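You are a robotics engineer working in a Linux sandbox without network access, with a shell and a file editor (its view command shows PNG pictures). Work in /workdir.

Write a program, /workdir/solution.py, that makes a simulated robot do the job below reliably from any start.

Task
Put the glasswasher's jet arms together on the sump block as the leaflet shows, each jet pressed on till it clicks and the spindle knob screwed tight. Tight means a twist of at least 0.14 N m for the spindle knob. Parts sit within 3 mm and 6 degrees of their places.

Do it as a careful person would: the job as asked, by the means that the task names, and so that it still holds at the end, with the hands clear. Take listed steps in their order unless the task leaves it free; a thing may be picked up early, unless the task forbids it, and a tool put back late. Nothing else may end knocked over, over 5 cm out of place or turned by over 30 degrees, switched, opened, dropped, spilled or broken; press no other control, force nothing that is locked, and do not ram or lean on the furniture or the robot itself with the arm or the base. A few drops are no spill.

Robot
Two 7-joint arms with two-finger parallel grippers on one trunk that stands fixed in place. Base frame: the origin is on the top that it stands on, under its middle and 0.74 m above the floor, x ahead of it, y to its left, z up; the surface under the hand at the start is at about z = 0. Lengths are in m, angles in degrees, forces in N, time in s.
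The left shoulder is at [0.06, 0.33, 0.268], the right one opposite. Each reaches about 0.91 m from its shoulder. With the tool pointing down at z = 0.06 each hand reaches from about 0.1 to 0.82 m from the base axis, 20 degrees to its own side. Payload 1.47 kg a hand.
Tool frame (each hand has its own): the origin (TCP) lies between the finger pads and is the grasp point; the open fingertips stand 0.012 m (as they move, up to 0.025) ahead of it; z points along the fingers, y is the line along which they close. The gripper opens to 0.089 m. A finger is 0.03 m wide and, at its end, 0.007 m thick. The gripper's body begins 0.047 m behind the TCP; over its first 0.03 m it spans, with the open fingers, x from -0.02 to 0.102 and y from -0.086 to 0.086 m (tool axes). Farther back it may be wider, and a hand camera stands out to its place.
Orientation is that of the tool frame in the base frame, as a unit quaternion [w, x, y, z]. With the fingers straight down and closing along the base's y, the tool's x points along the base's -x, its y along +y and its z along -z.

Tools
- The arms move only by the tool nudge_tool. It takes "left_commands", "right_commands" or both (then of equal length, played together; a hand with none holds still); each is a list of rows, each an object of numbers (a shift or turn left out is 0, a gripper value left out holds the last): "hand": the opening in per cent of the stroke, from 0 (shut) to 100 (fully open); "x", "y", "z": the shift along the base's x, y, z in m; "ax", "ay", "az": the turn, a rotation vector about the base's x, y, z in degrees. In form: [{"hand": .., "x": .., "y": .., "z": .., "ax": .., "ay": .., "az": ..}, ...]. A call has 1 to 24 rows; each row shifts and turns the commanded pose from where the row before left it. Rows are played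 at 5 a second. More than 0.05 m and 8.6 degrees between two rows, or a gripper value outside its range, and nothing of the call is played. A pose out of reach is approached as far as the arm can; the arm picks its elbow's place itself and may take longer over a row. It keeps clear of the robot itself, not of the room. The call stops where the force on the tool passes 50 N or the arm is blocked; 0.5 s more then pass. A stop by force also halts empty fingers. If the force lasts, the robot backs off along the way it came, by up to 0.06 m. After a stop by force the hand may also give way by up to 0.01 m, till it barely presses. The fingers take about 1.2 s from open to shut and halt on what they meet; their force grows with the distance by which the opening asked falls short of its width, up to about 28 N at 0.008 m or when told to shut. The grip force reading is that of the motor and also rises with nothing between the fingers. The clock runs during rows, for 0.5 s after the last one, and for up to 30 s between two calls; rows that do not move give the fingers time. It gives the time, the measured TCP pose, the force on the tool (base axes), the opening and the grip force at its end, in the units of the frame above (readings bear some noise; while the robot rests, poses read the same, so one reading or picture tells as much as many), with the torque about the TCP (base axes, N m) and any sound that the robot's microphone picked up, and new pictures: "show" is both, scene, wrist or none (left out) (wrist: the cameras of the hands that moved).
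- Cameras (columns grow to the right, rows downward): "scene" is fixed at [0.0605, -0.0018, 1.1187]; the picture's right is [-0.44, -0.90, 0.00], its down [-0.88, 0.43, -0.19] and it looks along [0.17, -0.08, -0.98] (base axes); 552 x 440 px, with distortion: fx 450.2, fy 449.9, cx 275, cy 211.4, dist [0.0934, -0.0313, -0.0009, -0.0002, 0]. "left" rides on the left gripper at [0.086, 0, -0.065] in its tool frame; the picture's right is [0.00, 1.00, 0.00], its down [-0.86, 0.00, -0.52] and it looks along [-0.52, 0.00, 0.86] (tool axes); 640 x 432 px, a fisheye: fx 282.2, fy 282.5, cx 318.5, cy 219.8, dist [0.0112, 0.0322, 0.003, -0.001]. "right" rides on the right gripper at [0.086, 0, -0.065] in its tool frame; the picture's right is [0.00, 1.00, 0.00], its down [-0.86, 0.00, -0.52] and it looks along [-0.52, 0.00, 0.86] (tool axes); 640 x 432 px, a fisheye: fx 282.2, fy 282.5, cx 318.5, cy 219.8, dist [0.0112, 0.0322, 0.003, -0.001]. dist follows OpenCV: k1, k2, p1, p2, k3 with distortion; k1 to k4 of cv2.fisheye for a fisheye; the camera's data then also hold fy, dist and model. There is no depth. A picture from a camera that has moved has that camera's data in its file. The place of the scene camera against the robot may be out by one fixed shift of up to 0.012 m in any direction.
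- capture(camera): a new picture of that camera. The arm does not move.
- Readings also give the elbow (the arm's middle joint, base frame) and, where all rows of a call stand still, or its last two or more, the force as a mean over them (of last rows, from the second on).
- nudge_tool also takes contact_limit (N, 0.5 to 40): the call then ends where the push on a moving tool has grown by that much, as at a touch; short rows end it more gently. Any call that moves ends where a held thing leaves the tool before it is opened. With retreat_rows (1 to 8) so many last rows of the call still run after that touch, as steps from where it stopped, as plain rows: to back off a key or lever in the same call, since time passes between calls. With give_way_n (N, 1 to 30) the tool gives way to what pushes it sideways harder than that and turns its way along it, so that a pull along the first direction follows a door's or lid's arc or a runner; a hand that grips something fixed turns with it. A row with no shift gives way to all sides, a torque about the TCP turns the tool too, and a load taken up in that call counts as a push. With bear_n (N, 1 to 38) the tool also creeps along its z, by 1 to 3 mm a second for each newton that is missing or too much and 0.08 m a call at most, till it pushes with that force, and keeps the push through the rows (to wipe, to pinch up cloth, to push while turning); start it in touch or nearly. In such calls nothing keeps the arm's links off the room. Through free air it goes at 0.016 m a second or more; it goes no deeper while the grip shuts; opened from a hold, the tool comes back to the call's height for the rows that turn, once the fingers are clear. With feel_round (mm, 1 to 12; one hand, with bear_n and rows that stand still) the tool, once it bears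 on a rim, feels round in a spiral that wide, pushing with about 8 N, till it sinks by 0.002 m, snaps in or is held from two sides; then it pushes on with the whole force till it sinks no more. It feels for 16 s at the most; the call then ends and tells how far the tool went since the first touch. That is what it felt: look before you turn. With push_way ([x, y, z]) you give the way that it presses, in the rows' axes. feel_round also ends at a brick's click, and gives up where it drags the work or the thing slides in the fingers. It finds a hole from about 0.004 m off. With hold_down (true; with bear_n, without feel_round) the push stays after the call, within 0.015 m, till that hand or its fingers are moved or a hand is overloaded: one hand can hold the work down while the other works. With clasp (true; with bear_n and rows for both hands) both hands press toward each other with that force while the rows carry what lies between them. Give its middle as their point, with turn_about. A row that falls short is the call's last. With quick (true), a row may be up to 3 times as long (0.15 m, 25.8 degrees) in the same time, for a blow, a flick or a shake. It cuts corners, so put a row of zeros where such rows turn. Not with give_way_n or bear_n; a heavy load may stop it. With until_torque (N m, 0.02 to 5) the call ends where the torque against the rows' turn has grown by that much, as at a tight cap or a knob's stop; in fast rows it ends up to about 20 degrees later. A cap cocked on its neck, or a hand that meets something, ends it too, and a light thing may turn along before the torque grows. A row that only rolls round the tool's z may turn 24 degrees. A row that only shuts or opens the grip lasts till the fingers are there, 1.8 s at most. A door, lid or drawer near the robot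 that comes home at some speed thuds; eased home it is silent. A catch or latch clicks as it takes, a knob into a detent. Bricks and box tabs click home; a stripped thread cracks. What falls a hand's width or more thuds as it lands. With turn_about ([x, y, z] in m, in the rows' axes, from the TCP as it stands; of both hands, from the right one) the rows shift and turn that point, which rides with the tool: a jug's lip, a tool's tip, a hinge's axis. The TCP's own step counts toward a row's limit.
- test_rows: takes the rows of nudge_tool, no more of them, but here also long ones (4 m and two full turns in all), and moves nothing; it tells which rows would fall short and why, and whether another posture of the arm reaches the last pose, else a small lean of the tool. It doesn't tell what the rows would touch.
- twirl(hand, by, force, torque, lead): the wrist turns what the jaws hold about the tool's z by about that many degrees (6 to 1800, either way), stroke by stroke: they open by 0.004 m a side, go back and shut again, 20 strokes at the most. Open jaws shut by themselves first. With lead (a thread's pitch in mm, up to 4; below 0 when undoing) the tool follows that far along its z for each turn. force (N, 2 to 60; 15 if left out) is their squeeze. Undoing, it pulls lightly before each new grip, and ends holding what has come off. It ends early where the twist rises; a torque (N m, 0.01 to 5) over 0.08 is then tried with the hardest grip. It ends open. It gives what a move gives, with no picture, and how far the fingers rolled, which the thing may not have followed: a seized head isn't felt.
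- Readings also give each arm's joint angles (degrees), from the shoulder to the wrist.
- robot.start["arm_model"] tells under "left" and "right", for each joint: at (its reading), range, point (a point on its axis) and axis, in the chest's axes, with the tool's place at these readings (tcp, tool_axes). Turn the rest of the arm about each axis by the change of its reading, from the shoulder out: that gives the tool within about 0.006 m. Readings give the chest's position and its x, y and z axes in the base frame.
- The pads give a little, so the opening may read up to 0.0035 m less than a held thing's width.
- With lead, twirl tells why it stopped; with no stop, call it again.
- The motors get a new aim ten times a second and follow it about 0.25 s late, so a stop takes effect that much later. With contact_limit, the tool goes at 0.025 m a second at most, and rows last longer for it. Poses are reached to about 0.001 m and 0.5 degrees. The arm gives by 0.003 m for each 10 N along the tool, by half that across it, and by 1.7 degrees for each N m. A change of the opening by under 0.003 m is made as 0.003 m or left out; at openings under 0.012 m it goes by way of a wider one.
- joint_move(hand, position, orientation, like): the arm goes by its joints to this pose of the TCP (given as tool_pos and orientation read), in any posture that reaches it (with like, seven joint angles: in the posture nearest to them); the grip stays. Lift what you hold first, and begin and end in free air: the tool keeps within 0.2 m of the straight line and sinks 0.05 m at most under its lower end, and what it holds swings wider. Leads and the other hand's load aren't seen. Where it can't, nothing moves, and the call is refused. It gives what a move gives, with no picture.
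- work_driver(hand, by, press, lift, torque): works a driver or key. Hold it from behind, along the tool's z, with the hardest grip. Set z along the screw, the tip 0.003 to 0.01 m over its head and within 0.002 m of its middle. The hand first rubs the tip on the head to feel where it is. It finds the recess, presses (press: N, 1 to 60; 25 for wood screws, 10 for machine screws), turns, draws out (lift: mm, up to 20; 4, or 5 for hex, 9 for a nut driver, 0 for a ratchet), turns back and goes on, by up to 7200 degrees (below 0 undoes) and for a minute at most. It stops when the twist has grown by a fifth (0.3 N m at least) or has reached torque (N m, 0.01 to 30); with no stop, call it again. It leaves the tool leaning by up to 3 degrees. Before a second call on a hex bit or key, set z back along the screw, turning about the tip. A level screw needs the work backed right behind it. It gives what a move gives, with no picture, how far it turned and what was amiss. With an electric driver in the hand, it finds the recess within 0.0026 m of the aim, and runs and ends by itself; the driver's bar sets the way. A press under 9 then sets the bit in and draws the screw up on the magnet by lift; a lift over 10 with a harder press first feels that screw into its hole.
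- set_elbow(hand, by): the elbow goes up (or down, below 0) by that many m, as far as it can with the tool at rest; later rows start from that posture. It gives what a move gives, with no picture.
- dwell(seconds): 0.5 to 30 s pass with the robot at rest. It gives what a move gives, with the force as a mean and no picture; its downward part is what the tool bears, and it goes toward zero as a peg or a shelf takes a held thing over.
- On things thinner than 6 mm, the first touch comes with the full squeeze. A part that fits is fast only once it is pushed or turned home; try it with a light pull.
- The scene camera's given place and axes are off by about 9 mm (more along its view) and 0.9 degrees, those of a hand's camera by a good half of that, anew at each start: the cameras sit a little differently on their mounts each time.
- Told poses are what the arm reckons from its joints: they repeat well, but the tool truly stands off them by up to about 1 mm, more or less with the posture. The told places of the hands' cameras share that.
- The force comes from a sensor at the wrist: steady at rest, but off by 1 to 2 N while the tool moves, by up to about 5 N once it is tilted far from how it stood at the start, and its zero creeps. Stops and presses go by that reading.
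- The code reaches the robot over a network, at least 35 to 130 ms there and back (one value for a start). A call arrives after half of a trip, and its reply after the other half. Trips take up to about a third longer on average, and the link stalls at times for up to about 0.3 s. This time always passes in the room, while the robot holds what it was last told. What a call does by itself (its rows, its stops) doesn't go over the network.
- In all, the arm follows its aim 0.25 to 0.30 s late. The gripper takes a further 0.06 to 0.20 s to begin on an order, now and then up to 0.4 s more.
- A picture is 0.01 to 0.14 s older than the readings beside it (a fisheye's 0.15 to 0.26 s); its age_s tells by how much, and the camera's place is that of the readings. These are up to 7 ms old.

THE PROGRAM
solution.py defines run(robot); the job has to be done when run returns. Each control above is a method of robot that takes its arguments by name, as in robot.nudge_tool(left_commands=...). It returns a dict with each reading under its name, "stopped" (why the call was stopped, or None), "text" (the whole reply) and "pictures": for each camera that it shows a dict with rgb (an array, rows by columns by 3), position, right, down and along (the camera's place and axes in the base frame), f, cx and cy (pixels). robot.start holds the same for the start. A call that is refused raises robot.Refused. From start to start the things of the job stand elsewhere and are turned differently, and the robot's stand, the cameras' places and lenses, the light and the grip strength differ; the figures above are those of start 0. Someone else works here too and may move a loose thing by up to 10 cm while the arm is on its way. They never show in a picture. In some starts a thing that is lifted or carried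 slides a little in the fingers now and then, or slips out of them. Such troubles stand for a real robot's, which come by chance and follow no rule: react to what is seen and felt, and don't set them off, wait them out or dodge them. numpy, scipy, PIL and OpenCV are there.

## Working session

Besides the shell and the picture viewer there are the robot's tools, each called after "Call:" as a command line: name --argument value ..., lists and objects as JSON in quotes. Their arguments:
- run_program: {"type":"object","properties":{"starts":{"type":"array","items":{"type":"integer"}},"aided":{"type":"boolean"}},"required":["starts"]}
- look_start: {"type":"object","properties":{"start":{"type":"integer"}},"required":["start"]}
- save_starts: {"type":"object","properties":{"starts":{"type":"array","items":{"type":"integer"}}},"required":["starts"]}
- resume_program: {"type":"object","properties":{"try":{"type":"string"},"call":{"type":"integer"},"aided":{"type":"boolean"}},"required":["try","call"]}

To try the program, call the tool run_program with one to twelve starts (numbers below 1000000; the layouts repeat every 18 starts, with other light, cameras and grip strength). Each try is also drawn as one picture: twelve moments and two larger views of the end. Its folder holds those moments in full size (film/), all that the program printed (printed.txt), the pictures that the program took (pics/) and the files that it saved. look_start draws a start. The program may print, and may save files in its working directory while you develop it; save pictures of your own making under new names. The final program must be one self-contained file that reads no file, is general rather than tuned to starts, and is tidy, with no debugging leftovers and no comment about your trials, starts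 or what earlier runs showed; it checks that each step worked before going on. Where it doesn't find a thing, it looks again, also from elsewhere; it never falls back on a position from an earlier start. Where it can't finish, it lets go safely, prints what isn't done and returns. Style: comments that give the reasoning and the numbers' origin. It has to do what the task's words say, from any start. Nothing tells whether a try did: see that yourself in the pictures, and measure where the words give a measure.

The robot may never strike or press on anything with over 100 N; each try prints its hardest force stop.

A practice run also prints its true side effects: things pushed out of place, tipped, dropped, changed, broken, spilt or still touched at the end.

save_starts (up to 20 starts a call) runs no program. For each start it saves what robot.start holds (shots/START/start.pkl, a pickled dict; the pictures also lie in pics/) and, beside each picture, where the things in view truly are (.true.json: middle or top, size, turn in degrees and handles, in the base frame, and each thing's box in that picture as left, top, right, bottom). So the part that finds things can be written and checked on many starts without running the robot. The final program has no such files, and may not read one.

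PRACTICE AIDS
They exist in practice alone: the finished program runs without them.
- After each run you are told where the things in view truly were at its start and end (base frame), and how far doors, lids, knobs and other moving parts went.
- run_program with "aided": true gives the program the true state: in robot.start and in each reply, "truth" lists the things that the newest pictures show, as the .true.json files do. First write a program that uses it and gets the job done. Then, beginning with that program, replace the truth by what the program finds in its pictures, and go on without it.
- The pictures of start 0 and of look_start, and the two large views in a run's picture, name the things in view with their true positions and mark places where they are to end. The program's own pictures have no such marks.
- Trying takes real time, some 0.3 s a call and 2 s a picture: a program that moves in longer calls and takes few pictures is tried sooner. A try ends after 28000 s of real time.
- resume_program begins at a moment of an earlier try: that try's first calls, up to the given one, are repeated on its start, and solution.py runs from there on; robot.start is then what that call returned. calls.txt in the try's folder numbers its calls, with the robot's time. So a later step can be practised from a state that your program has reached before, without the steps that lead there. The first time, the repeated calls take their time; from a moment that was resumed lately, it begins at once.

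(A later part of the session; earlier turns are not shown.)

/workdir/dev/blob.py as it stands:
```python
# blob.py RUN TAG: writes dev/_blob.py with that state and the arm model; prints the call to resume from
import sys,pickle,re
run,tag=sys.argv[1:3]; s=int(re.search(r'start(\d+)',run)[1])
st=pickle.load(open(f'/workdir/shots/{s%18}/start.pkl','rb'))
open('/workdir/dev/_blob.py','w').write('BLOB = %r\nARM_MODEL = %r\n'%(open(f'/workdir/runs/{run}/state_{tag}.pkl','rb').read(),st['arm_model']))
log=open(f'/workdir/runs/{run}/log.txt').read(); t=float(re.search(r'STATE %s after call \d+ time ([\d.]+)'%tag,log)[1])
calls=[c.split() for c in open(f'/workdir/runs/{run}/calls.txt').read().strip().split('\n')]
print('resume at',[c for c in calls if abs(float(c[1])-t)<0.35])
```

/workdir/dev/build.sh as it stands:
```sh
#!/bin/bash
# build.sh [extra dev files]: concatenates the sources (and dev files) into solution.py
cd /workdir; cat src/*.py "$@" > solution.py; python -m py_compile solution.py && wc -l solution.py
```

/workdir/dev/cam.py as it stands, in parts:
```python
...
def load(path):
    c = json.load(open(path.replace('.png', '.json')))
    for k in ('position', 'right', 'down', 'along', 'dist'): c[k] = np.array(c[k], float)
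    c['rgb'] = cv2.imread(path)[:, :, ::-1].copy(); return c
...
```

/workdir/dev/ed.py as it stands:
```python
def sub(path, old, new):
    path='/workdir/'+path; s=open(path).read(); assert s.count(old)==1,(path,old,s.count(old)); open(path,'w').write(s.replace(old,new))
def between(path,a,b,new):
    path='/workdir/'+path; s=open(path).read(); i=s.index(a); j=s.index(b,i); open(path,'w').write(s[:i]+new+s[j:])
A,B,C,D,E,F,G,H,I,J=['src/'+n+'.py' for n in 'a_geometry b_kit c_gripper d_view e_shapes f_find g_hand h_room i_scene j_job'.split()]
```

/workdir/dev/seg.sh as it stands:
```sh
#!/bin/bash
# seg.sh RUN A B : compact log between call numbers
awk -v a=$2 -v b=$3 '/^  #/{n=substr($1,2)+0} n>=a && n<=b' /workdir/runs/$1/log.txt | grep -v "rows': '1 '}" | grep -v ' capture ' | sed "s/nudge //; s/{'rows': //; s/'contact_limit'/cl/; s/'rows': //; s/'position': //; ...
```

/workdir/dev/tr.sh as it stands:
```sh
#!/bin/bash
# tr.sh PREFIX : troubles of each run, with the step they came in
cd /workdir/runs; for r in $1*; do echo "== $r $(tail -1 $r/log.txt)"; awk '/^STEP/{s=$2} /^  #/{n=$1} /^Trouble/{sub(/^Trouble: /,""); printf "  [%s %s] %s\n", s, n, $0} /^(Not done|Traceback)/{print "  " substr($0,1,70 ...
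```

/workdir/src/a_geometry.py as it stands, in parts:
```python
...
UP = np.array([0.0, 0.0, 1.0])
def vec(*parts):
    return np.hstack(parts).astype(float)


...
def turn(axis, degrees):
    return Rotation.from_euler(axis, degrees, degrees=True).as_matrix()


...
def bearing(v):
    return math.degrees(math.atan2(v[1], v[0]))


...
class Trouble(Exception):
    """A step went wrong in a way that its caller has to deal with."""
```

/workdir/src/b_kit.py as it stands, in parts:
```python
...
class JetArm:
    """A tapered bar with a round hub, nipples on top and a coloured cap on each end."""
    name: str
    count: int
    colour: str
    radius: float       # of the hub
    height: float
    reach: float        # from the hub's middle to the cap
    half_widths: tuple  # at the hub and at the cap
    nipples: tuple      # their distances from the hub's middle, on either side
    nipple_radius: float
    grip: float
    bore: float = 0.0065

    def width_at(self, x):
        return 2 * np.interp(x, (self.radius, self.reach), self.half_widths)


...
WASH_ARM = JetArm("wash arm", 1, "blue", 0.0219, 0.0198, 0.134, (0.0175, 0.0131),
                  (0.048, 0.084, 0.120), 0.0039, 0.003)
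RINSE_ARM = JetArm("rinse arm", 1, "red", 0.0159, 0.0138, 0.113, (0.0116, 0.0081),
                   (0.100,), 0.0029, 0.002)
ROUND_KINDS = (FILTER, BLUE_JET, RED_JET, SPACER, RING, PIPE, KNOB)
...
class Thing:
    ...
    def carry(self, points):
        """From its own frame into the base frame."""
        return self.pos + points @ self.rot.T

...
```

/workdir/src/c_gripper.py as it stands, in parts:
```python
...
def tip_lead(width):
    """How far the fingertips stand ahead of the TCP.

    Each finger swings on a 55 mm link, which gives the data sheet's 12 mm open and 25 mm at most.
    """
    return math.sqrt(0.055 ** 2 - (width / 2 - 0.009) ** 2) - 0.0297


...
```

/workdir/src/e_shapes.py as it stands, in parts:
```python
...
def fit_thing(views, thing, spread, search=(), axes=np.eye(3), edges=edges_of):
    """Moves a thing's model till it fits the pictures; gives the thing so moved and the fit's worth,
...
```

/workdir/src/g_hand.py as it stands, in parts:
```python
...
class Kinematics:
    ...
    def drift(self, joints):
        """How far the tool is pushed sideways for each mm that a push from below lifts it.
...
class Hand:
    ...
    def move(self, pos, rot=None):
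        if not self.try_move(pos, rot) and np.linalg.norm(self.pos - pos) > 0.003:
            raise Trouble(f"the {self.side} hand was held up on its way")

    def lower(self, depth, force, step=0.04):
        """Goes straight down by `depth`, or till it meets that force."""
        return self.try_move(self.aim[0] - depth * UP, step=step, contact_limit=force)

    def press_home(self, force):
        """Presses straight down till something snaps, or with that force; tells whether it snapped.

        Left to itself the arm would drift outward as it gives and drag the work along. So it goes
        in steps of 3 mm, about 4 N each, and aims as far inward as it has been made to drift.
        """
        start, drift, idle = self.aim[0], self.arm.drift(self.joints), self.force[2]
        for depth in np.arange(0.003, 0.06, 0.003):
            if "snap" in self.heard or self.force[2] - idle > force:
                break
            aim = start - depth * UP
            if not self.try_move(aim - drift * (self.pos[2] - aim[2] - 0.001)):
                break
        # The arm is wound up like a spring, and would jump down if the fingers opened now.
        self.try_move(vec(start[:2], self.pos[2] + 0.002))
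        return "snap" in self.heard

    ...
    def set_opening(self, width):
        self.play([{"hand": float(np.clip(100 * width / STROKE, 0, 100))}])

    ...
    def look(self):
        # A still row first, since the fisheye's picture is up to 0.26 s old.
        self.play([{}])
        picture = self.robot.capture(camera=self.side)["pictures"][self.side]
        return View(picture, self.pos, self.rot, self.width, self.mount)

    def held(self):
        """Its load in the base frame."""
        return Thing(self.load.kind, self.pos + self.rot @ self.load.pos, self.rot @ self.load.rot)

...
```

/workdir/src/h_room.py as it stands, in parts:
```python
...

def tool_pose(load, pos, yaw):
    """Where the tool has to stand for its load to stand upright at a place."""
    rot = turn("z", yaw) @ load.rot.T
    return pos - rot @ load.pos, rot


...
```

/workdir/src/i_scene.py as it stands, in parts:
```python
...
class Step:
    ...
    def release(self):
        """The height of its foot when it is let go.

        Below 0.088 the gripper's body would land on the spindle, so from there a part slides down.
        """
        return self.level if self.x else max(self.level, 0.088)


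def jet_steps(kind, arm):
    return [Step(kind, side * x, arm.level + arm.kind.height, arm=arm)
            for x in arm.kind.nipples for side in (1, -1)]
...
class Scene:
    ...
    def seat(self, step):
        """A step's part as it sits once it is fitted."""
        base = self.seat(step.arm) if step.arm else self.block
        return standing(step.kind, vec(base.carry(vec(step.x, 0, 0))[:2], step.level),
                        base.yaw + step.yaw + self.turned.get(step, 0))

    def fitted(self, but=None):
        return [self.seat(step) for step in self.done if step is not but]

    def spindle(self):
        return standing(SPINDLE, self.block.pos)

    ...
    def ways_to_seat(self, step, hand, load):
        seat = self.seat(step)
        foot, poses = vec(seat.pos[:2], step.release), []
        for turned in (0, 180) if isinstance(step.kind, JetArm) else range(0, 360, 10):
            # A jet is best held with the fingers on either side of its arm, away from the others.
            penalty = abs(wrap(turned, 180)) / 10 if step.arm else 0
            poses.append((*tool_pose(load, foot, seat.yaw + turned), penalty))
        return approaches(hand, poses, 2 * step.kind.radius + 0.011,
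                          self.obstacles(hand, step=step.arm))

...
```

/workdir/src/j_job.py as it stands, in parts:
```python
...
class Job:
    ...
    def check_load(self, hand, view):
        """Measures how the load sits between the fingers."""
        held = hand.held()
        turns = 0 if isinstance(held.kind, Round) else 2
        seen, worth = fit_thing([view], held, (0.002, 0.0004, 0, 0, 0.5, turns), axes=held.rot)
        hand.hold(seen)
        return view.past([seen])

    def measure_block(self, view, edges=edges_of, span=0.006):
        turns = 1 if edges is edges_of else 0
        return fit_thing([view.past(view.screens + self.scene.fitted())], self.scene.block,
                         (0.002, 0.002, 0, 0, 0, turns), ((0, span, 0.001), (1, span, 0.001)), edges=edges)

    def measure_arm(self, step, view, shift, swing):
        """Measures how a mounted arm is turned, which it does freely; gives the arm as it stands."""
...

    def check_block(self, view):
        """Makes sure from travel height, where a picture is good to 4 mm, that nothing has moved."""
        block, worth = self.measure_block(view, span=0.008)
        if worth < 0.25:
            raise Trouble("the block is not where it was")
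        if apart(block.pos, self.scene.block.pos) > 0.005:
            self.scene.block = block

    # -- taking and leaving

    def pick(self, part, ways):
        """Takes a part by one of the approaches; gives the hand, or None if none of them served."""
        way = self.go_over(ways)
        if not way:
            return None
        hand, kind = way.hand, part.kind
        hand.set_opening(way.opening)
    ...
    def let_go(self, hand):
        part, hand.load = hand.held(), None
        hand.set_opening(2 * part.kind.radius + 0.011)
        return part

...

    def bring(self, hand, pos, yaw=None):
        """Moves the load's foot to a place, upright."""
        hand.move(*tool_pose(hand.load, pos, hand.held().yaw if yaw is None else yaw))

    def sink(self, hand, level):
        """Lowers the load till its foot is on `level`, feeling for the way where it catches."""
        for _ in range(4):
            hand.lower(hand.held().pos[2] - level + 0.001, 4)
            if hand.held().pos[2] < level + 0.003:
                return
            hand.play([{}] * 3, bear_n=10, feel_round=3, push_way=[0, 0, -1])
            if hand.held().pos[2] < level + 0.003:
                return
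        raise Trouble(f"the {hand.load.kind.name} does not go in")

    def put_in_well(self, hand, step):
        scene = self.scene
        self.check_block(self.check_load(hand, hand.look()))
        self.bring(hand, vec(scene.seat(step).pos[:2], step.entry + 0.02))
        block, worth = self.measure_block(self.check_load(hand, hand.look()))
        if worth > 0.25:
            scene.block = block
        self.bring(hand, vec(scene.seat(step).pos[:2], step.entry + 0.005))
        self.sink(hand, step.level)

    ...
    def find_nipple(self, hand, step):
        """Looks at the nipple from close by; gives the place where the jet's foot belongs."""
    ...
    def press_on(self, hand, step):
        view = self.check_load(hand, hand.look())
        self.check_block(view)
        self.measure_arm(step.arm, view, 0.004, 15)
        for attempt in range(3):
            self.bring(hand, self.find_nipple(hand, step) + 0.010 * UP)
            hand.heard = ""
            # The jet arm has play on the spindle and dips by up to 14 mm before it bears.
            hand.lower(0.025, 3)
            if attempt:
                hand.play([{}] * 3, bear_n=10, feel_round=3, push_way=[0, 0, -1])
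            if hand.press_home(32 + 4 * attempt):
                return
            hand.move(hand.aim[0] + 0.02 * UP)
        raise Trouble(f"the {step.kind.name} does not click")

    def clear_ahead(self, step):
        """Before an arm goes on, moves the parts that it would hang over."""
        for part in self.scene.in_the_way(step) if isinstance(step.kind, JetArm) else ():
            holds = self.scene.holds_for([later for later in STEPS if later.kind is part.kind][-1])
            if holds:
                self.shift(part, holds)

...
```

```bash
cd /workdir && cp -r src src_bak4 && python - <<'E'
exec(open('/workdir/dev/ed.py').read())
sub(B,'''    nipple_radius: float
    grip: float
''','''    nipple_radius: float
    play: float         # the degrees by which it can rock on the spindle
    grip: float
''')
sub(B,'(0.048, 0.084, 0.120), 0.0039, 0.003)','(0.048, 0.084, 0.120), 0.0039, 3.8, 0.003)')
sub(B,'(0.100,), 0.0029, 0.002)','(0.100,), 0.0029, 7.3, 0.002)')
sub(H,'''def tool_pose(load, pos, yaw):
    """Where the tool has to stand for its load to stand upright at a place."""
    rot = turn("z", yaw) @ load.rot.T
''','''def tool_pose(load, pos, yaw, tilt=np.eye(3)):
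    """Where the tool has to stand for its load to stand at a place, upright or so tilted."""
    rot = tilt @ turn("z", yaw) @ load.rot.T
''')
sub(I,'''        Below 0.088 the gripper's body would land on the spindle, so from there a part slides down.
        """
        return self.level if self.x else max(self.level, 0.088)
''','''        Below 0.088 the gripper's body would land on the spindle, so from there a part slides down.
        Under a jet, its arm rocks over the rim of the part below, 15 mm from the spindle.
        """
        if self.arm:
            return self.level - (abs(self.x) - 0.015) * math.tan(math.radians(self.arm.kind.play))
        return self.level if self.x else max(self.level, 0.088)
''')
sub(I,'''    def fitted(self, but=None):''','''    def tilt(self, step):
        """How a part has to be tilted to go on straight: a jet, like its arm under the push."""
        play = math.copysign(step.arm.kind.play, step.x) if step.arm else 0
        return Rotation.from_rotvec(play * self.seat(step).rot[:, 1], degrees=True).as_matrix()

    def fitted(self, but=None):''')
sub(I,'poses.append((*tool_pose(load, foot, seat.yaw + turned), penalty))','poses.append((*tool_pose(load, foot, seat.yaw + turned, self.tilt(step)), penalty))')
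sub(G,'''        start, drift, idle = self.aim[0], self.arm.drift(self.joints), self.force[2]
''','''        start, drift, idle = self.aim[0], self.arm.drift(self.joints), self.force[2] - 3
''')
sub(J,'''        turns = 0 if isinstance(held.kind, Round) else 2
        seen, worth = fit_thing([view], held, (0.002, 0.0004, 0, 0, 0.5, turns), axes=held.rot)
''','''        turns = (0, 0, 0) if isinstance(held.kind, Round) else (0, 0.5, 2)
        seen, worth = fit_thing([view], held, (0.002, 0.0004, 0, *turns), axes=held.rot)
''')
between(J,'    def bring(self','    def sink(','''    def bring(self, hand, step, pos, yaw=None):
        """Moves the load's foot to a place, tilted as its step needs it."""
        tilt = self.scene.tilt(step)
        yaw = bearing(tilt.T @ hand.held().rot[:, 0]) if yaw is None else yaw
        hand.move(*tool_pose(hand.load, pos, yaw, tilt))

''')
s=open(J).read().replace('self.bring(hand, ','self.bring(hand, step, '); open(J,'w').write(s)
between(J,'        for attempt in range(3):\n            self.bring(hand, step, self.find_nipple','    def clear_ahead','''        for attempt in range(3):
            self.bring(hand, step, self.find_nipple(hand, step) + 0.009 * UP)
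            hand.play([{}])
            hand.heard = ""
            hand.lower(hand.held().pos[2] - step.release + 0.002, 3, step=0.0015)
            print("touch", 1000 * (hand.held().pos[2] - step.release))
            if attempt:
                hand.play([{}] * 3, bear_n=10, feel_round=3, push_way=[0, 0, -1])
            if hand.press_home(18):
                return
            print("pressed", 1000 * (hand.held().pos[2] - 0.002 - step.release))
            hand.move(hand.aim[0] + 0.02 * UP)
        raise Trouble(f"the {step.kind.name} does not click")

''')
between(J,'    def check_block','    # -- taking and leaving','''    def check_block(self, view):
        """Makes sure from travel height that the block still stands where it stood."""
        if self.measure_block(view, span=0)[1] < 0.2:
            raise Trouble("the block is not where it was")

''')
sub(J,'''                         (0.002, 0.002, 0, 0, 0, turns), ((0, span, 0.001), (1, span, 0.001)), edges=edges)''','''                         (0.002, 0.002, 0, 0, 0, turns), span and ((0, span, 0.001), (1, span, 0.001)), edges=edges)''')
E
grep -n "STATE\|^STEP" runs/018_start57/log.txt | head -40; grep -n "STATE\|^STEP" runs/018_start59/log.txt | head -24
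```

```text
42:STATE sv after call 38 time 50.7
45:STEP 0 overflow pipe -0.068
82:STATE 0 after call 68 time 90.1
83:STEP 1 filter 0.068
119:STATE 1 after call 97 time 119.2
120:STEP 2 slip ring 0
152:STATE 2 after call 125 time 148.8
153:STEP 3 wash arm 0
189:STATE 3 after call 156 time 191.8
190:STEP 4 blue jet 0.048
238:STATE 4 after call 195 time 230.9
239:STEP 5 blue jet -0.048
283:STATE 5 after call 230 time 261.8
284:STEP 6 blue jet 0.084
329:STATE 6 after call 266 time 293.1
330:STEP 7 blue jet -0.084
469:STEP 7 blue jet -0.084
607:STEP 7 blue jet -0.084
655:STATE 7 after call 548 time 643.3
656:STEP 8 blue jet 0.12
815:STEP 8 blue jet 0.12
861:STATE 8 after call 727 time 859.6
862:STEP 9 blue jet -0.12
934:STATE 9 after call 790 time 909.2
935:STEP 10 spacer 0
967:STATE 10 after call 818 time 935.0
968:STEP 11 rinse arm 0
1004:STATE 11 after call 849 time 975.4
1005:STEP 12 red jet 0.1
1146:STEP 12 red jet 0.1
1306:STEP 12 red jet 0.1
1445:STEP 12 red jet 0.1
42:STATE sv after call 38 time 54.6
45:STEP 0 overflow pipe -0.068
82:STATE 0 after call 68 time 94.6
83:STEP 1 filter 0.068
138:STATE 1 after call 115 time 147.3
139:STEP 2 slip ring 0
173:STATE 2 after call 144 time 182.8
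174:STEP 3 wash arm 0
208:STATE 3 after call 174 time 217.9
209:STEP 4 blue jet 0.048
266:STEP 4 blue jet 0.048
399:STEP 4 blue jet 0.048
531:STEP 4 blue jet 0.048
576:STATE 4 after call 495 time 631.4
577:STEP 5 blue jet -0.048
619:STATE 5 after call 528 time 664.4
620:STEP 6 blue jet 0.084
665:STATE 6 after call 564 time 700.0
666:STEP 7 blue jet -0.084
711:STATE 7 after call 600 time 737.7
712:STEP 8 blue jet 0.12
760:STATE 8 after call 639 time 780.7
761:STEP 9 blue jet -0.12
899:STEP 9 blue jet -0.12
```

```bash
cd /workdir && python dev/blob.py 018_start57 6 && dev/build.sh dev/_blob.py dev/wrap.py dev/wrap2.py && head -3 runs/018_start57/calls.txt
```

```text
resume at [['266', '293.1', 's', 'nudge_tool']]
1849 solution.py
1 3.8 s joint_move
2 6.0 s joint_move
3 6.7 s nudge_tool
```

Call:
resume_program --try "018_start57" --call 266 --aided true

```text
start 57: the program ran to its end; ended at 786 s after 391 calls; force stops 0; side effects: none; picture: runs/020_start57/film.png
truly, at the start (base frame, m): filter middle [0.273, -0.347, 0.025], turned 36.0 degrees; overflow pipe middle [0.426, -0.184, 0.026], turned 178.0 degrees; slip ring middle [0.289, 0.123, 0.005], turned 45.0 degrees; slip ring middle [0.259, 0.248, 0.005], turned -16.0 degrees; wash arm middle [0.47, 0.264, 0.014], turned -115.0 degrees; spacer middle [0.396, -0.359, 0.011], turned 140.0 degrees; rinse arm middle [0.351, 0.246, 0.011], turned -91.0 degrees; blue jet middle [0.378, 0.048, 0.009], turned -155.0 degrees; blue jet middle [0.128, -0.006, 0.009], turned -165.0 degrees; blue jet middle [0.165, -0.138, 0.009], turned -117.0 degrees; blue jet middle [0.218, -0.249, 0.009], turned -29.0 degrees; blue jet middle [0.106, 0.14, 0.009], turned 26.0 degrees; blue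 jet middle [0.219, -0.009, 0.009], turned 75.0 degrees; red jet middle [0.122, -0.064, 0.009], turned -109.0 degrees; red jet middle [0.343, -0.415, 0.009], turned 112.0 degrees; spindle knob middle [0.291, -0.532, 0.008], turned -66.0 degrees
truly, at the end (base frame, m): filter middle [0.325, -0.236, 0.033], turned -15.0 degrees; overflow pipe middle [0.325, -0.1, 0.034], turned 98.0 degrees; slip ring middle [0.259, 0.248, 0.005], turned -16.0 degrees; wash arm middle [0.325, -0.167, 0.089], turned 104.0 degrees; spacer middle [0.396, -0.359, 0.011], turned 140.0 degrees; rinse arm middle [0.351, 0.246, 0.011], turned -91.0 degrees; blue jet middle [0.336, -0.214, 0.104], turned -101.0 degrees; blue jet middle [0.345, -0.249, 0.104], turned -142.0 degrees; blue jet middle [0.15, 0.03, 0.009], turned -150.0 degrees; blue jet middle [0.218, -0.249, 0.009], turned -29.0 degrees; blue jet middle [0.106, 0.14, 0.009], turned 26.0 degrees; blue jet middle [0.313, -0.12, 0.104], turned 117.0 degrees; red jet middle [0.122, -0.064, 0.009], turned -109.0 degrees; red jet middle [0.343, -0.415, 0.009], turned 112.0 degrees; spindle knob middle [0.291, -0.532, 0.008], turned -66.0 degrees
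```

```bash
cd /workdir && dev/tr.sh 020; grep -n '^touch\|^pressed' runs/020_start57/log.txt | tr '\n' ' '; W=190 dev/seg.sh 020_start57 18 62
```

```text
== 020_start57 cpu 25
  [7 #62] the blue jet does not click.
  [7 #170] the blue jet does not click.
  [7 #276] the blue jet does not click.
  [7 #381] the blue jet does not click.
  Not done: fit the blue jet, fit the blue jet, fit the blue jet, fit th
41:touch 1.7536483334207043 47:pressed 0.7536483334207034 58:touch 1.9426437863646062 66:pressed -0.07661147875771823 77:touch 2.048851205961974 85:pressed 0.11298489372152387 169:touch 7.15729098992475 177:pressed -0.951260637362325 188:touch 8.823811409209625 197:pressed -1.87311029261078 208:touch 7.624880023726383 216:pressed -1.1680522601315717 300:touch 1.49819049946473 306:pressed 0.694405953758151 317:touch 3.405914844357677 326:pressed -0.5344900647939188 337:touch 1.593660632707425 345:pressed -0.5135329529127042 429:touch 1.4898911498817808 435:pressed -0.41704464257652507 446:touch 1.2929611753732806 454:pressed -0.9046327479108329 465:touch 1.2117875372539695 473:pressed -0.6940214605693218 FIT check_load blue jet d[ 0.3 -0.1 0. ] r[0. 0. 0.] at [ 165.8 -137.3 50.2] yaw 110.0 worth 0.71 free [-1.7 -0.1 28.7] tilt -0.0 w0.76
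 #20 l 6 z+212.7 -> [165.6 -137.1 289.4] F[0.4 -0.1 0.0] w18.0 g28 
 #21 joint l {[0.32 -0.066 0.29] -> [320.5 -65.5 290.1] F[0.2 -0.1 -0.2] w18.0 g28 
FIT check_load blue jet d[-0. 0. 0.] r[0. 0. 0.] at [320.7 -67.6 263.6] yaw 91.9 worth 0.74 free [-1.5 -0.1 28.4] tilt -0.7 w0.78
FIT measure_block block d[-0.3 1.3 0. ] r[ 0. 0. -0.2] at [ 323.3 -161.7 0. ] yaw -90.3 worth 0.43 
FIT measure_arm wash arm d[4.1 1.8 0. ] r[0. 0. 0.1] at [ 325.6 -167. 75. ] yaw -88.3 worth 0.74 
 #25 l 4 x+0.5 y-11.3 z-146.5 az+0.3 -> [321.0 -77.2 142.6] F[0.3 -0.2 0.0] w18.0 g28 
FIT check_load blue jet d[-0. 0. -0.] r[0. 0. 0.] at [321.4 -79.2 116.6] yaw 91.9 worth 0.67 free [-1. -0.1 27.7] tilt -1.9 w0.73
FIT measure_arm wash arm d[3.3 1.9 0. ] r[0. 0. 0.1] at [ 325.6 -166.2 75. ] yaw -88.3 worth 0.51 
FIT find_nipple wash arm d[-0.4 -1.1 0. ] r[0. 0. 0.] at [ 325.2 -167.2 75. ] yaw -88.3 worth 0.76 
 #28 l 1 x+1.5 y-4.2 z-13 -> [322.4 -81.7 130.9] F[0.5 -0.3 0.2] w18.0 g28 
 #30 l {cl: 3 11 z-15.8 -> [322.6 -81.2 118.7] F[0.5 -0.3 1.2] w18.0 g28 row 11: TOUCH 
touch 1.7536483334207043
 #31 l 1 x-0.5 y+0.7 z-3 -> [322.3 -81.1 118.4] F[0.4 -0.8 4.3] w18.0 g27 
 #32 l 1 x-0.6 y+1 z-3 -> [322.4 -81.3 118.2] F[0.0 -0.2 8.8] w18.0 g28 
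 #33 l 1 x-0.6 y+1 z-3 -> [322.5 -81.3 117.9] F[0.1 0.8 12.1] w18.0 g28 
 #34 l 1 x-0.6 y+1 z-3 -> [322.5 -81.2 117.7] F[0.1 1.2 16.5] w18.0 g28 
 #35 l 1 x+2.4 y-3.7 z+13 -> [322.0 -81.0 119.7] F[0.7 -0.8 0.6] w18.0 g28 
pressed 0.7536483334207034
 #36 l 1 z+20 -> [322.3 -81.4 139.6] F[0.6 -0.4 0.2] w18.0 g27 
 #37 l 1 x-1.8 y+4 z+3.8 ax+0.2 -> [320.5 -76.5 143.6] F[0.2 -0.4 0.2] w18.0 g28 
FIT check_load blue jet d[-0.1 -0. -0. ] r[0. 0. 0.] at [320.9 -78.5 116.6] yaw 91.9 worth 0.64 free [-1.2 -0.1 27.8] tilt -2.4 w0.73
FIT measure_arm wash arm d[3.1 1.9 0. ] r[0. 0. 1.1] at [ 325.6 -166. 75. ] yaw -87.1 worth 0.50 
FIT find_nipple wash arm d[ 0.1 -0.9 0. ] r[0. 0. 0.] at [ 325.7 -167. 75. ] yaw -87.1 worth 0.72 
 #40 l 1 x+0.4 y-4 z-13 ay-0.1 -> [321.2 -81.1 130.6] F[0.1 -0.5 0.1] w18.0 g28 
 #42 l {cl: 3 11 z-15.6 -> [321.4 -81.4 118.9] F[0.2 -0.2 1.1] w18.0 g28 row 11: TOUCH 
touch 1.9426437863646062
 #43 l {bear_n: 10 feel_round: 3 push_way: [0 0 -1] 3 -> [318.3 -80.8 118.7] F[0.2 0.0 2.7] w18.0 g28 row 3: it sank and bears again or is held from two sides {the left tool went since the f
 TEXT [the left tool went since the first touch: [-0.0034 0.0012 0.0002] stopped in row 3 (left hand): it sank and bears again or is held from two sides; the commanded pose is now the measur
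 #44 l 1 x-0.5 y+0.7 z-3 -> [318.2 -80.7 118.2] F[0.2 0.2 6.4] w18.0 g28 
 #45 l 1 x-0.6 y+0.9 z-3 -> [318.5 -80.7 118.1] F[0.5 -0.1 9.4] w18.0 g28 
 #46 l 1 x-0.7 y+1.1 z-3 -> [318.7 -80.7 117.8] F[-0.3 1.8 14.0] w18.0 g28 
 #47 l 1 x-0.6 y+1 z-3 -> [318.7 -80.7 117.5] F[-0.5 2.7 18.4] w18.0 g28 
 #48 l 1 x+2.4 y-3.7 z+12.8 -> [318.1 -80.7 118.8] F[0.4 -0.7 1.6] w18.0 g28 
pressed -0.07661147875771823
 #49 l 1 z+20 -> [317.8 -80.3 138.1] F[-0.1 -0.3 0.3] w18.0 g28 
 #50 l 1 x+0.9 y+3.6 z+4 ax+1.6 ay+0.4 -> [318.7 -76.6 142.6] F[0.4 -0.5 -0.1] w18.0 g28 
FIT check_load blue jet d[ 0.1 0.1 -0. ] r[0. 0. 0.] at [318.9 -78.6 115.8] yaw 91.7 worth 0.68 free [-1.3 -0. 28. ] tilt -1.4 w0.73
FIT measure_arm wash arm d[3.2 1.7 0. ] r[0. 0. 2.2] at [ 325.5 -166.1 75. ] yaw -85.0 worth 0.49 
FIT find_nipple wash arm d[-0.3 -0.9 0. ] r[0. 0. 0.] at [ 325.2 -167.1 75. ] yaw -85.0 worth 0.71 
 #53 l 1 x-1.6 y-4.4 z-13 ay-0.1 -> [317.6 -82.2 129.3] F[0.3 -0.1 -0.3] w18.0 g27 
 #55 l {cl: 3 10 z-14.4 -> [317.6 -81.9 119.0] F[0.6 -0.1 1.3] w18.0 g28 row 10: TOUCH 
touch 2.048851205961974
 #56 l {bear_n: 10 feel_round: 3 push_way: [0 0 -1] 3 -> [313.9 -81.3 118.6] F[0.0 0.4 2.2] w18.0 g27 row 3: it sank and bears again or is held from two sides {the left tool went since the f
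 TEXT [the left tool went since the first touch: [-0.0043 0.0008 0.0003] stopped in row 3 (left hand): it sank and bears again or is held from two sides; the commanded pose is now the measur
 #57 l 1 x-0.5 y+0.7 z-3 -> [314.3 -81.4 118.2] F[0.3 0.0 6.0] w18.0 g28 
 #58 l 1 x-0.6 y+0.9 z-3 -> [314.6 -81.2 117.7] F[0.4 -0.1 9.4] w18.0 g28 
 #59 l 1 x-0.6 y+0.9 z-3 -> [314.7 -81.2 117.4] F[-0.6 2.1 14.2] w18.0 g28 
 #60 l 1 x-0.6 y+1 z-3 -> [314.9 -81.2 117.3] F[-0.9 2.5 18.8] w18.0 g28 
 #61 l 1 x+2.3 y-3.6 z+12.7 -> [314.3 -81.0 119.0] F[0.5 -0.3 1.5] w18.0 g28 
pressed 0.11298489372152387
 #62 l 1 z+20 -> [313.8 -81.3 137.9] F[-0.1 0.1 0.1] w18.0 g28 
Trouble: the blue jet does not click.
```

```bash
cd /workdir && cat > dev/x6.py <<'E'

def press_on(self, hand, step):
    view = self.check_load(hand, hand.look())
    self.measure_arm(step.arm, view, 0.004, 15)
    for attempt in range(3):
        self.bring(hand, step, self.find_nipple(hand, step) + 0.009 * UP)
        hand.play([{}])
        hand.heard = ""
        hand.lower(hand.held().pos[2] - step.release + 0.002, 3, step=0.0015)
        print("touch", 1000 * (hand.held().pos[2] - step.release), 'tilt', np.degrees(hand.held().rot[:, 2]).round(1))
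        if hand.press_home(8):
            return
        gap = hand.held().pos[2] - 0.002 - step.release
        print("pressed", 1000 * gap)
        if gap < 0.003:
            break
        hand.move(hand.aim[0] + 0.02 * UP)
    jet = self.let_go(hand)
    hand.move(hand.aim[0] + 0.035 * UP)
    hand.look()
    hand.set_opening(0)
    top = jet.carry(vec(0, 0, jet.kind.height))
    hand.move(top + 0.008 * UP - hand.rot[:, 2] * tip_lead(0))
    hand.play([{}])
    hand.lower(0.015, 3, step=0.0015)
    print('TOP', hand.press_home(42))
Job.press_on = press_on
STOP_AT = 13
E
dev/build.sh dev/_blob.py dev/wrap.py dev/x6.py dev/wrap2.py
```

```text
1877 solution.py
```

Call:
resume_program --try "018_start57" --call 266 --aided true

```text
start 57: the program ran to its end; ended at 651 s after 377 calls; force stops 0; side effects: none; picture: runs/021_start57/film.png
truly, at the start (base frame, m): filter middle [0.273, -0.347, 0.025], turned 36.0 degrees; overflow pipe middle [0.426, -0.184, 0.026], turned 178.0 degrees; slip ring middle [0.289, 0.123, 0.005], turned 45.0 degrees; slip ring middle [0.259, 0.248, 0.005], turned -16.0 degrees; wash arm middle [0.47, 0.264, 0.014], turned -115.0 degrees; spacer middle [0.396, -0.359, 0.011], turned 140.0 degrees; rinse arm middle [0.351, 0.246, 0.011], turned -91.0 degrees; blue jet middle [0.378, 0.048, 0.009], turned -155.0 degrees; blue jet middle [0.128, -0.006, 0.009], turned -165.0 degrees; blue jet middle [0.165, -0.138, 0.009], turned -117.0 degrees; blue jet middle [0.218, -0.249, 0.009], turned -29.0 degrees; blue jet middle [0.106, 0.14, 0.009], turned 26.0 degrees; blue jet middle [0.219, -0.009, 0.009], turned 75.0 degrees; red jet middle [0.122, -0.064, 0.009], turned -109.0 degrees; red jet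 middle [0.343, -0.415, 0.009], turned 112.0 degrees; spindle knob middle [0.291, -0.532, 0.008], turned -66.0 degrees
truly, at the end (base frame, m): filter middle [0.325, -0.236, 0.033], turned -15.0 degrees; overflow pipe middle [0.325, -0.1, 0.034], turned 98.0 degrees; slip ring middle [0.259, 0.248, 0.005], turned -16.0 degrees; wash arm middle [0.325, -0.168, 0.089], turned 94.0 degrees; spacer middle [0.325, -0.168, 0.106], turned 180.0 degrees; rinse arm middle [0.325, -0.167, 0.128], turned -2.0 degrees; blue jet middle [0.329, -0.216, 0.104], turned -111.0 degrees; blue jet middle [0.331, -0.252, 0.104], turned -152.0 degrees; blue jet middle [0.32, -0.084, 0.104], turned -131.0 degrees; blue jet middle [0.317, -0.048, 0.104], turned -47.0 degrees; blue jet middle [0.333, -0.288, 0.105], turned -13.0 degrees; blue jet middle [0.322, -0.12, 0.104], turned 107.0 degrees; red jet middle [0.225, -0.164, 0.14], turned -30.0 degrees; red jet middle [0.425, -0.171, 0.14], turned 128.0 degrees; spindle knob middle [0.291, -0.532, 0.008], turned -66.0 degrees; sump block middle [0.325, -0.167, 0.078], turned -90.0 degrees
```

```bash
cd /workdir && dev/tr.sh 021; W=150 dev/seg.sh 021_start57 1 400 | awk '/^STEP/{print} /^touch/{p=1} /^FIT check_seated/{p=0} p' | grep -v '^FIT' | cut -c1-140 | head -120
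```

```text
== 021_start57 cpu 12
touch 1.6546608083456704 tilt [-0.3 3.8 57.2]
 #31 l 1 x-0.5 y+0.7 z-3 -> [322.3 -81.5 118.5] F[0.5 -0.2 4.2] w18.0 g28 
 #32 l 1 x-0.6 y+1 z-3 -> [322.1 -81.2 118.4] F[0.6 -0.1 8.7] w18.0 g29 
 #33 l 1 x+1.1 y-1.7 z+7.6 -> [321.7 -81.1 119.9] F[0.3 -0.5 0.5] w18.0 g28 
pressed 0.7546608083456863
 #34 l 1 hand=32 -> [321.7 -81.1 120.1] F[0.3 0.0 0.5] w27.9 g0 
 #35 l 1 z+35 -> [321.7 -80.8 155.1] F[0.4 0.3 -0.2] w27.9 g0 
 #38 l 1 hand=0 -> [322.0 -81.1 155.4] F[0.5 0.0 0.0] w0.0 g22 
 #39 l 1 x-0.6 y+1.3 z-12.9 -> [321.5 -80.2 142.2] F[0.6 -0.4 -0.2] w0.0 g22 
 #41 l {cl: 3 10 z-15 -> [321.7 -80.1 132.9] F[0.2 0.0 1.0] w0.0 g22 row 9: TOUCH 
 #42 l 1 x-0.4 y+0.7 z-3 -> [321.8 -80.0 132.4] F[0.2 0.0 4.6] w0.0 g22 
 #43 l 1 x-0.6 y+0.9 z-3 -> [321.7 -79.5 132.1] F[0.8 -0.5 7.7] w0.0 g22 
 #44 l 1 x-0.6 y+0.9 z-3 -> [321.7 -79.5 131.7] F[0.1 1.0 12.3] w0.0 g22 
 #45 l 1 x-0.6 y+0.9 z-3 -> [321.9 -79.4 131.1] F[-0.1 1.4 16.8] w0.0 g22 
 #46 l 1 x-0.5 y+0.8 z-3 -> [321.9 -79.3 130.9] F[0.1 1.2 19.5] w0.0 g22 
 #47 l 1 x-0.6 y+1 z-3 -> [322.1 -79.3 130.7] F[-0.8 2.9 24.3] w0.0 g22 
 #48 l 1 x-0.6 y+1 z-3 -> [322.1 -79.3 129.8] F[-0.9 3.5 27.7] w0.0 g22 {heard: snap
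 #49 l 1 x+4 y-6.1 z+19.9 -> [321.2 -79.1 131.7] F[0.1 0.2 0.4] w0.0 g22 
TOP True
 #50 l 2 x-0.2 y+3.9 z+59.9 -> [321.5 -75.0 191.0] F[0.2 0.0 -0.2] w0.0 g22 
STEP 8 blue jet 0.12
touch 6.5919222800099595 tilt [ 0.1 -3.8 57.2]
 #105 r 1 x-1.3 y+0.1 z-3 -> [332.4 -289.1 121.9] F[0.5 -2.7 0.2] w18.0 g28 
 #106 r 1 x-0.2 z-3 -> [332.0 -289.8 119.8] F[0.5 -1.6 1.5] w18.0 g28 
 #107 r 1 x-0.6 z-3 -> [332.6 -289.6 118.8] F[0.6 -3.2 7.0] w18.0 g28 
 #108 r 1 x+2 y-0.2 z+5.2 -> [332.8 -289.4 120.5] F[0.5 -3.3 0.1] w18.0 g28 
pressed 0.48105615243693167
 #109 r 1 hand=32 -> [332.8 -289.4 120.5] F[0.3 0.1 -0.4] w28.8 g0 
 #110 r 1 z+35 -> [332.6 -289.4 155.7] F[0.1 -0.1 -0.6] w28.8 g0 
 #113 r 1 hand=0 -> [332.8 -289.4 155.7] F[0.3 -0.2 -0.5] w0.0 g23 
 #114 r 1 x+0.3 y-6 z-17.2 -> [332.5 -294.8 138.3] F[0.2 -0.1 -0.5] w0.0 g23 
 #116 r {cl: 3 10 z-15 -> [334.1 -295.2 130.9] F[0.2 -0.2 0.7] w0.0 g23 row 8: TOUCH 
 #117 r 1 x-1.2 y+0.1 z-3 -> [333.0 -295.8 130.1] F[0.5 -0.5 4.4] w0.0 g22 
 #118 r 1 x-1.4 y+0.1 z-3 -> [333.1 -295.4 129.3] F[0.5 -1.7 8.3] w0.0 g22 
 #119 r 1 x-1.4 y+0.1 z-3 -> [332.6 -296.5 128.4] F[1.0 -2.3 12.8] w0.0 g22 
 #120 r 1 x-1.3 y+0.1 z-3 -> [332.9 -297.2 127.6] F[0.6 -3.0 17.0] w0.0 g22 
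 #121 r 1 x-1.4 y+0.1 z-3 -> [332.5 -297.0 127.1] F[0.8 -3.0 21.7] w0.0 g22 
 #122 r 1 x-1.5 y+0.2 z-3 -> [332.5 -296.9 126.6] F[1.3 -2.9 25.3] w0.0 g22 
 #123 r 1 x-1.5 y+0.2 z-3 -> [333.0 -297.0 126.1] F[1.1 -2.1 31.1] w0.0 g22 
 #124 r 1 x-1.5 y+0.2 z-3 -> [332.8 -297.0 125.6] F[1.3 -1.5 35.3] w0.0 g22 
 #125 r 1 x-1.5 y+0.2 z-3 -> [332.1 -296.9 124.6] F[2.0 -1.1 39.9] w0.0 g22 
 #126 r 1 x+12.8 y-1.3 z+22.7 -> [334.5 -295.5 129.7] F[-0.3 -0.9 5.9] w0.0 g22 
TOP False
 #127 r 2 x+0.8 y-19.2 z+56.8 -> [333.9 -314.1 183.4] F[0.3 -0.1 -0.7] w0.0 g23 
STEP 9 blue jet -0.12
touch 2.4008185171242036 tilt [-0.2 4. 57.2]
 #175 l 1 x-0.6 y+0.7 z-3 -> [318.5 -44.8 119.7] F[-0.1 1.2 5.0] w18.0 g28 
 #176 l 1 x-0.6 y+0.7 z-3 -> [318.5 -44.6 119.2] F[0.3 0.7 8.2] w18.0 g28 
 #177 l 1 x+1.1 y-1.4 z+6.5 -> [318.1 -44.7 120.4] F[0.3 0.3 1.1] w18.0 g28 
pressed 0.10081851712420709
 #178 l 1 hand=32 -> [318.1 -44.7 120.4] F[0.2 0.2 0.8] w28.8 g0 
 #179 l 1 z+35 -> [317.9 -44.0 155.8] F[0.1 0.7 0.2] w28.8 g0 
 #182 l 1 hand=0 -> [318.1 -44.4 156.0] F[0.1 0.3 0.1] w0.0 g22 
 #183 l 1 x-0.8 y+6.5 z-18 -> [317.7 -37.9 138.0] F[0.1 -0.2 0.4] w0.0 g22 
 #185 l {cl: 3 10 z-15 -> [317.5 -38.1 130.1] F[0.7 -0.2 1.4] w0.0 g22 row 8: TOUCH 
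 #186 l 1 x-0.6 y+0.7 z-3 -> [317.4 -38.4 129.4] F[0.4 1.3 4.4] w0.0 g22 
 #187 l 1 x-0.6 y+0.8 z-3 -> [317.8 -37.8 128.6] F[0.4 1.4 7.7] w0.0 g22 
 #188 l 1 x-0.6 y+0.8 z-3 -> [317.8 -37.8 128.2] F[0.3 2.3 11.3] w0.0 g22 
 #189 l 1 x-0.7 y+0.9 z-3 -> [317.9 -37.2 127.8] F[-0.5 2.7 15.6] w0.0 g22 
 #190 l 1 x-0.7 y+0.9 z-3 -> [317.9 -36.4 126.5] F[-0.6 4.5 19.5] w0.0 g22 
 #191 l 1 x-0.5 y+0.6 z-3 -> [317.9 -36.4 126.2] F[-0.7 5.0 22.6] w0.0 g22 
 #192 l 1 x-0.8 y+0.9 z-3 -> [317.9 -36.8 125.5] F[-0.6 2.9 26.0] w0.0 g22 {heard: snap
 #193 l 1 x+4.5 y-5.6 z+18.4 -> [317.6 -37.7 128.5] F[0.2 1.6 2.7] w0.0 g22 
TOP True
 #194 l 2 x-1.3 y+19.4 z+56.8 -> [315.9 -18.4 183.3] F[0.3 0.0 0.6] w0.0 g22 
STEP 10 spacer 0
STEP 11 rinse arm 0
STEP 12 red jet 0.1
touch 3.7612758958705665 tilt [ 7.4 -0.1 56.8]
 #286 r 1 x-0.8 y-0.3 z-3 -> [428.1 -168.5 149.9] F[0.5 -0.3 3.8] w16.1 g28 
 #287 r 1 x-0.8 y-0.3 z-3 -> [427.9 -168.0 148.9] F[1.5 -0.6 6.7] w16.1 g28 
 #288 r 1 x+1.7 y+0.7 z+6 -> [428.3 -168.1 150.9] F[0.5 -0.5 1.5] w16.1 g28 
pressed 1.7551381784280533
 #289 r 1 hand=30 -> [428.2 -168.2 150.9] F[0.3 -0.3 -0.3] w26.0 g0 
 #290 r 1 z+35 -> [428.2 -168.4 185.9] F[0.3 -0.4 -0.2] w26.0 g0 
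 #293 r 1 hand=0 -> [428.3 -168.4 185.5] F[0.1 -0.4 -0.2] w0.0 g22 
 #294 r 1 x+1.8 y-0.5 z-12.9 -> [430.2 -168.5 173.0] F[0.3 -0.4 -0.1] w0.0 g22 
 #296 r {cl: 3 10 z-15 -> [430.9 -168.4 164.7] F[0.2 -0.5 1.4] w0.0 g22 row 8: TOUCH 
 #297 r 1 x-0.8 y-0.3 z-3 -> [430.8 -168.7 164.0] F[1.1 -0.3 3.7] w0.0 g22 
 #298 r 1 x-0.9 y-0.4 z-3 -> [430.4 -168.8 162.8] F[1.6 -0.5 6.7] w0.0 g22 
 #299 r 1 x-0.7 y-0.3 z-3 -> [430.3 -169.0 161.5] F[2.1 -0.5 10.2] w0.0 g22 
 #300 r 1 x-0.7 y-0.3 z-3 -> [430.5 -168.6 160.7] F[1.3 -0.7 13.5] w0.0 g22 
 #301 r 1 x-0.9 y-0.4 z-3 -> [430.8 -168.2 159.9] F[1.3 -0.5 16.9] w0.0 g21 
 #302 r 1 x-0.9 y-0.4 z-3 -> [430.7 -168.8 159.3] F[2.3 -0.3 19.9] w0.0 g22 
 #303 r 1 x-1 y-0.4 z-3 -> [430.4 -168.9 158.1] F[1.1 -0.4 23.7] w0.0 g22 {heard: snap
 #304 r 1 x+5.8 y+2.4 z+16.4 -> [430.4 -168.6 162.1] F[0.6 -0.6 4.6] w0.0 g22 
TOP True
 #305 r 2 x+7.3 y-0.2 z+59.6 -> [437.0 -169.1 219.4] F[0.2 -0.5 -0.1] w0.0 g21 
STEP 13 red jet -0.1
touch 10.188258865203734 tilt [-7.3 0.1 56.8]
 #336 l 1 x-0.2 y+0.7 z-3 -> [224.7 -167.1 156.4] F[-0.3 0.2 3.7] w15.5 g28 
 #337 l 1 x-0.2 y+0.7 z-3 -> [224.6 -167.7 155.2] F[-0.6 0.2 6.1] w15.5 g28 
 #338 l 1 x+0.4 y-1.4 z+6 -> [224.8 -166.5 157.5] F[0.5 0.8 1.0] w15.5 g27 
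pressed 8.488406044236966
 #339 l 1 z+20 -> [224.2 -166.6 176.2] F[-0.1 0.5 -0.2] w15.5 g28 
 #340 l 1 x-1.5 y+1 z+2.7 ax+0.1 -> [223.1 -166.7 179.6] F[-0.1 0.4 -0.4] w15.5 g28 
 #343 l 1 x+2.7 y+0.9 z-13 ax-0.1 -> [225.9 -165.0 166.5] F[0.0 0.6 0.2] w15.5 g28 
 #345 l {cl: 3 15 z-21.5 -> [225.4 -165.3 157.5] F[0.2 0.5 1.3] w15.5 g28 row 10: TOUCH 
touch 10.482752912636965 tilt [-7.2 0.1 56.8]
 #346 l 1 x-0.2 y+0.7 z-3 -> [225.4 -165.1 156.4] F[-0.5 0.6 3.4] w15.5 g28 
 #347 l 1 x-0.2 y+0.6 z-3 -> [225.3 -165.6 155.3] F[-0.5 0.8 6.5] w15.5 g28 
 #348 l 1 x+0.4 y-1.3 z+5.8 -> [225.5 -165.3 157.2] F[-1.5 0.3 1.3] w15.5 g28 
pressed 8.18281388077323
 #349 l 1 z+20 -> [226.1 -165.5 176.3] F[0.0 0.5 0.1] w15.5 g28 
 #350 l 1 x-2.5 y+0.3 z+2.6 ay-0.1 -> [223.2 -164.9 179.2] F[0.1 0.4 -0.6] w15.5 g28 
 #353 l 1 z-13 -> [223.1 -165.3 166.3] F[-0.1 0.6 0.3] w15.5 g28 
 #355 l {cl: 3 15 z-21.4 -> [222.6 -165.9 151.9] F[-1.1 0.7 0.4] w15.5 g28 row 13: TOUCH 
touch 4.87035640311273 tilt [-7.3 0.1 56.8]
 #356 l 1 x-0.2 y+0.7 z-3 -> [222.7 -164.5 150.2] F[-1.4 0.5 3.4] w15.5 g28 
 #357 l 1 x-0.1 y+0.4 z-3 -> [222.6 -164.8 149.1] F[-1.7 1.4 6.0] w15.5 g28 
 #358 l 1 x+0.3 y-1.1 z+5.2 -> [222.7 -165.0 151.1] F[-2.8 0.8 1.3] w15.5 g28 
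pressed 2.05482759454953
 #359 l 1 hand=30 -> [223.4 -164.7 150.5] F[-0.3 0.6 -0.1] w26.7 g0 
 #360 l 1 z+35 -> [223.2 -164.9 185.4] F[-0.4 0.5 -0.4] w26.7 g0 
 #363 l 1 hand=0 -> [223.2 -165.1 185.5] F[-0.2 0.5 -0.4] w0.0 g23 
 #364 l 1 x-1.2 y+1 z-12.8 -> [222.1 -164.2 173.1] F[0.2 0.5 0.0] w0.0 g23 
 #366 l {cl: 3 11 z-15 -> [222.1 -164.0 164.6] F[-0.2 0.4 1.4] w0.0 g22 row 9: TOUCH 
 #367 l 1 x-0.2 y+0.6 z-3 -> [221.8 -163.9 163.7] F[-0.8 0.6 3.4] w0.0 g22 
 #368 l 1 x-0.2 y+0.7 z-3 -> [221.8 -164.7 162.5] F[-0.8 0.5 6.2] w0.0 g22 
 #369 l 1 x-0.2 y+0.6 z-3 -> [221.6 -164.5 161.5] F[-1.2 0.6 9.2] w0.0 g22 
```

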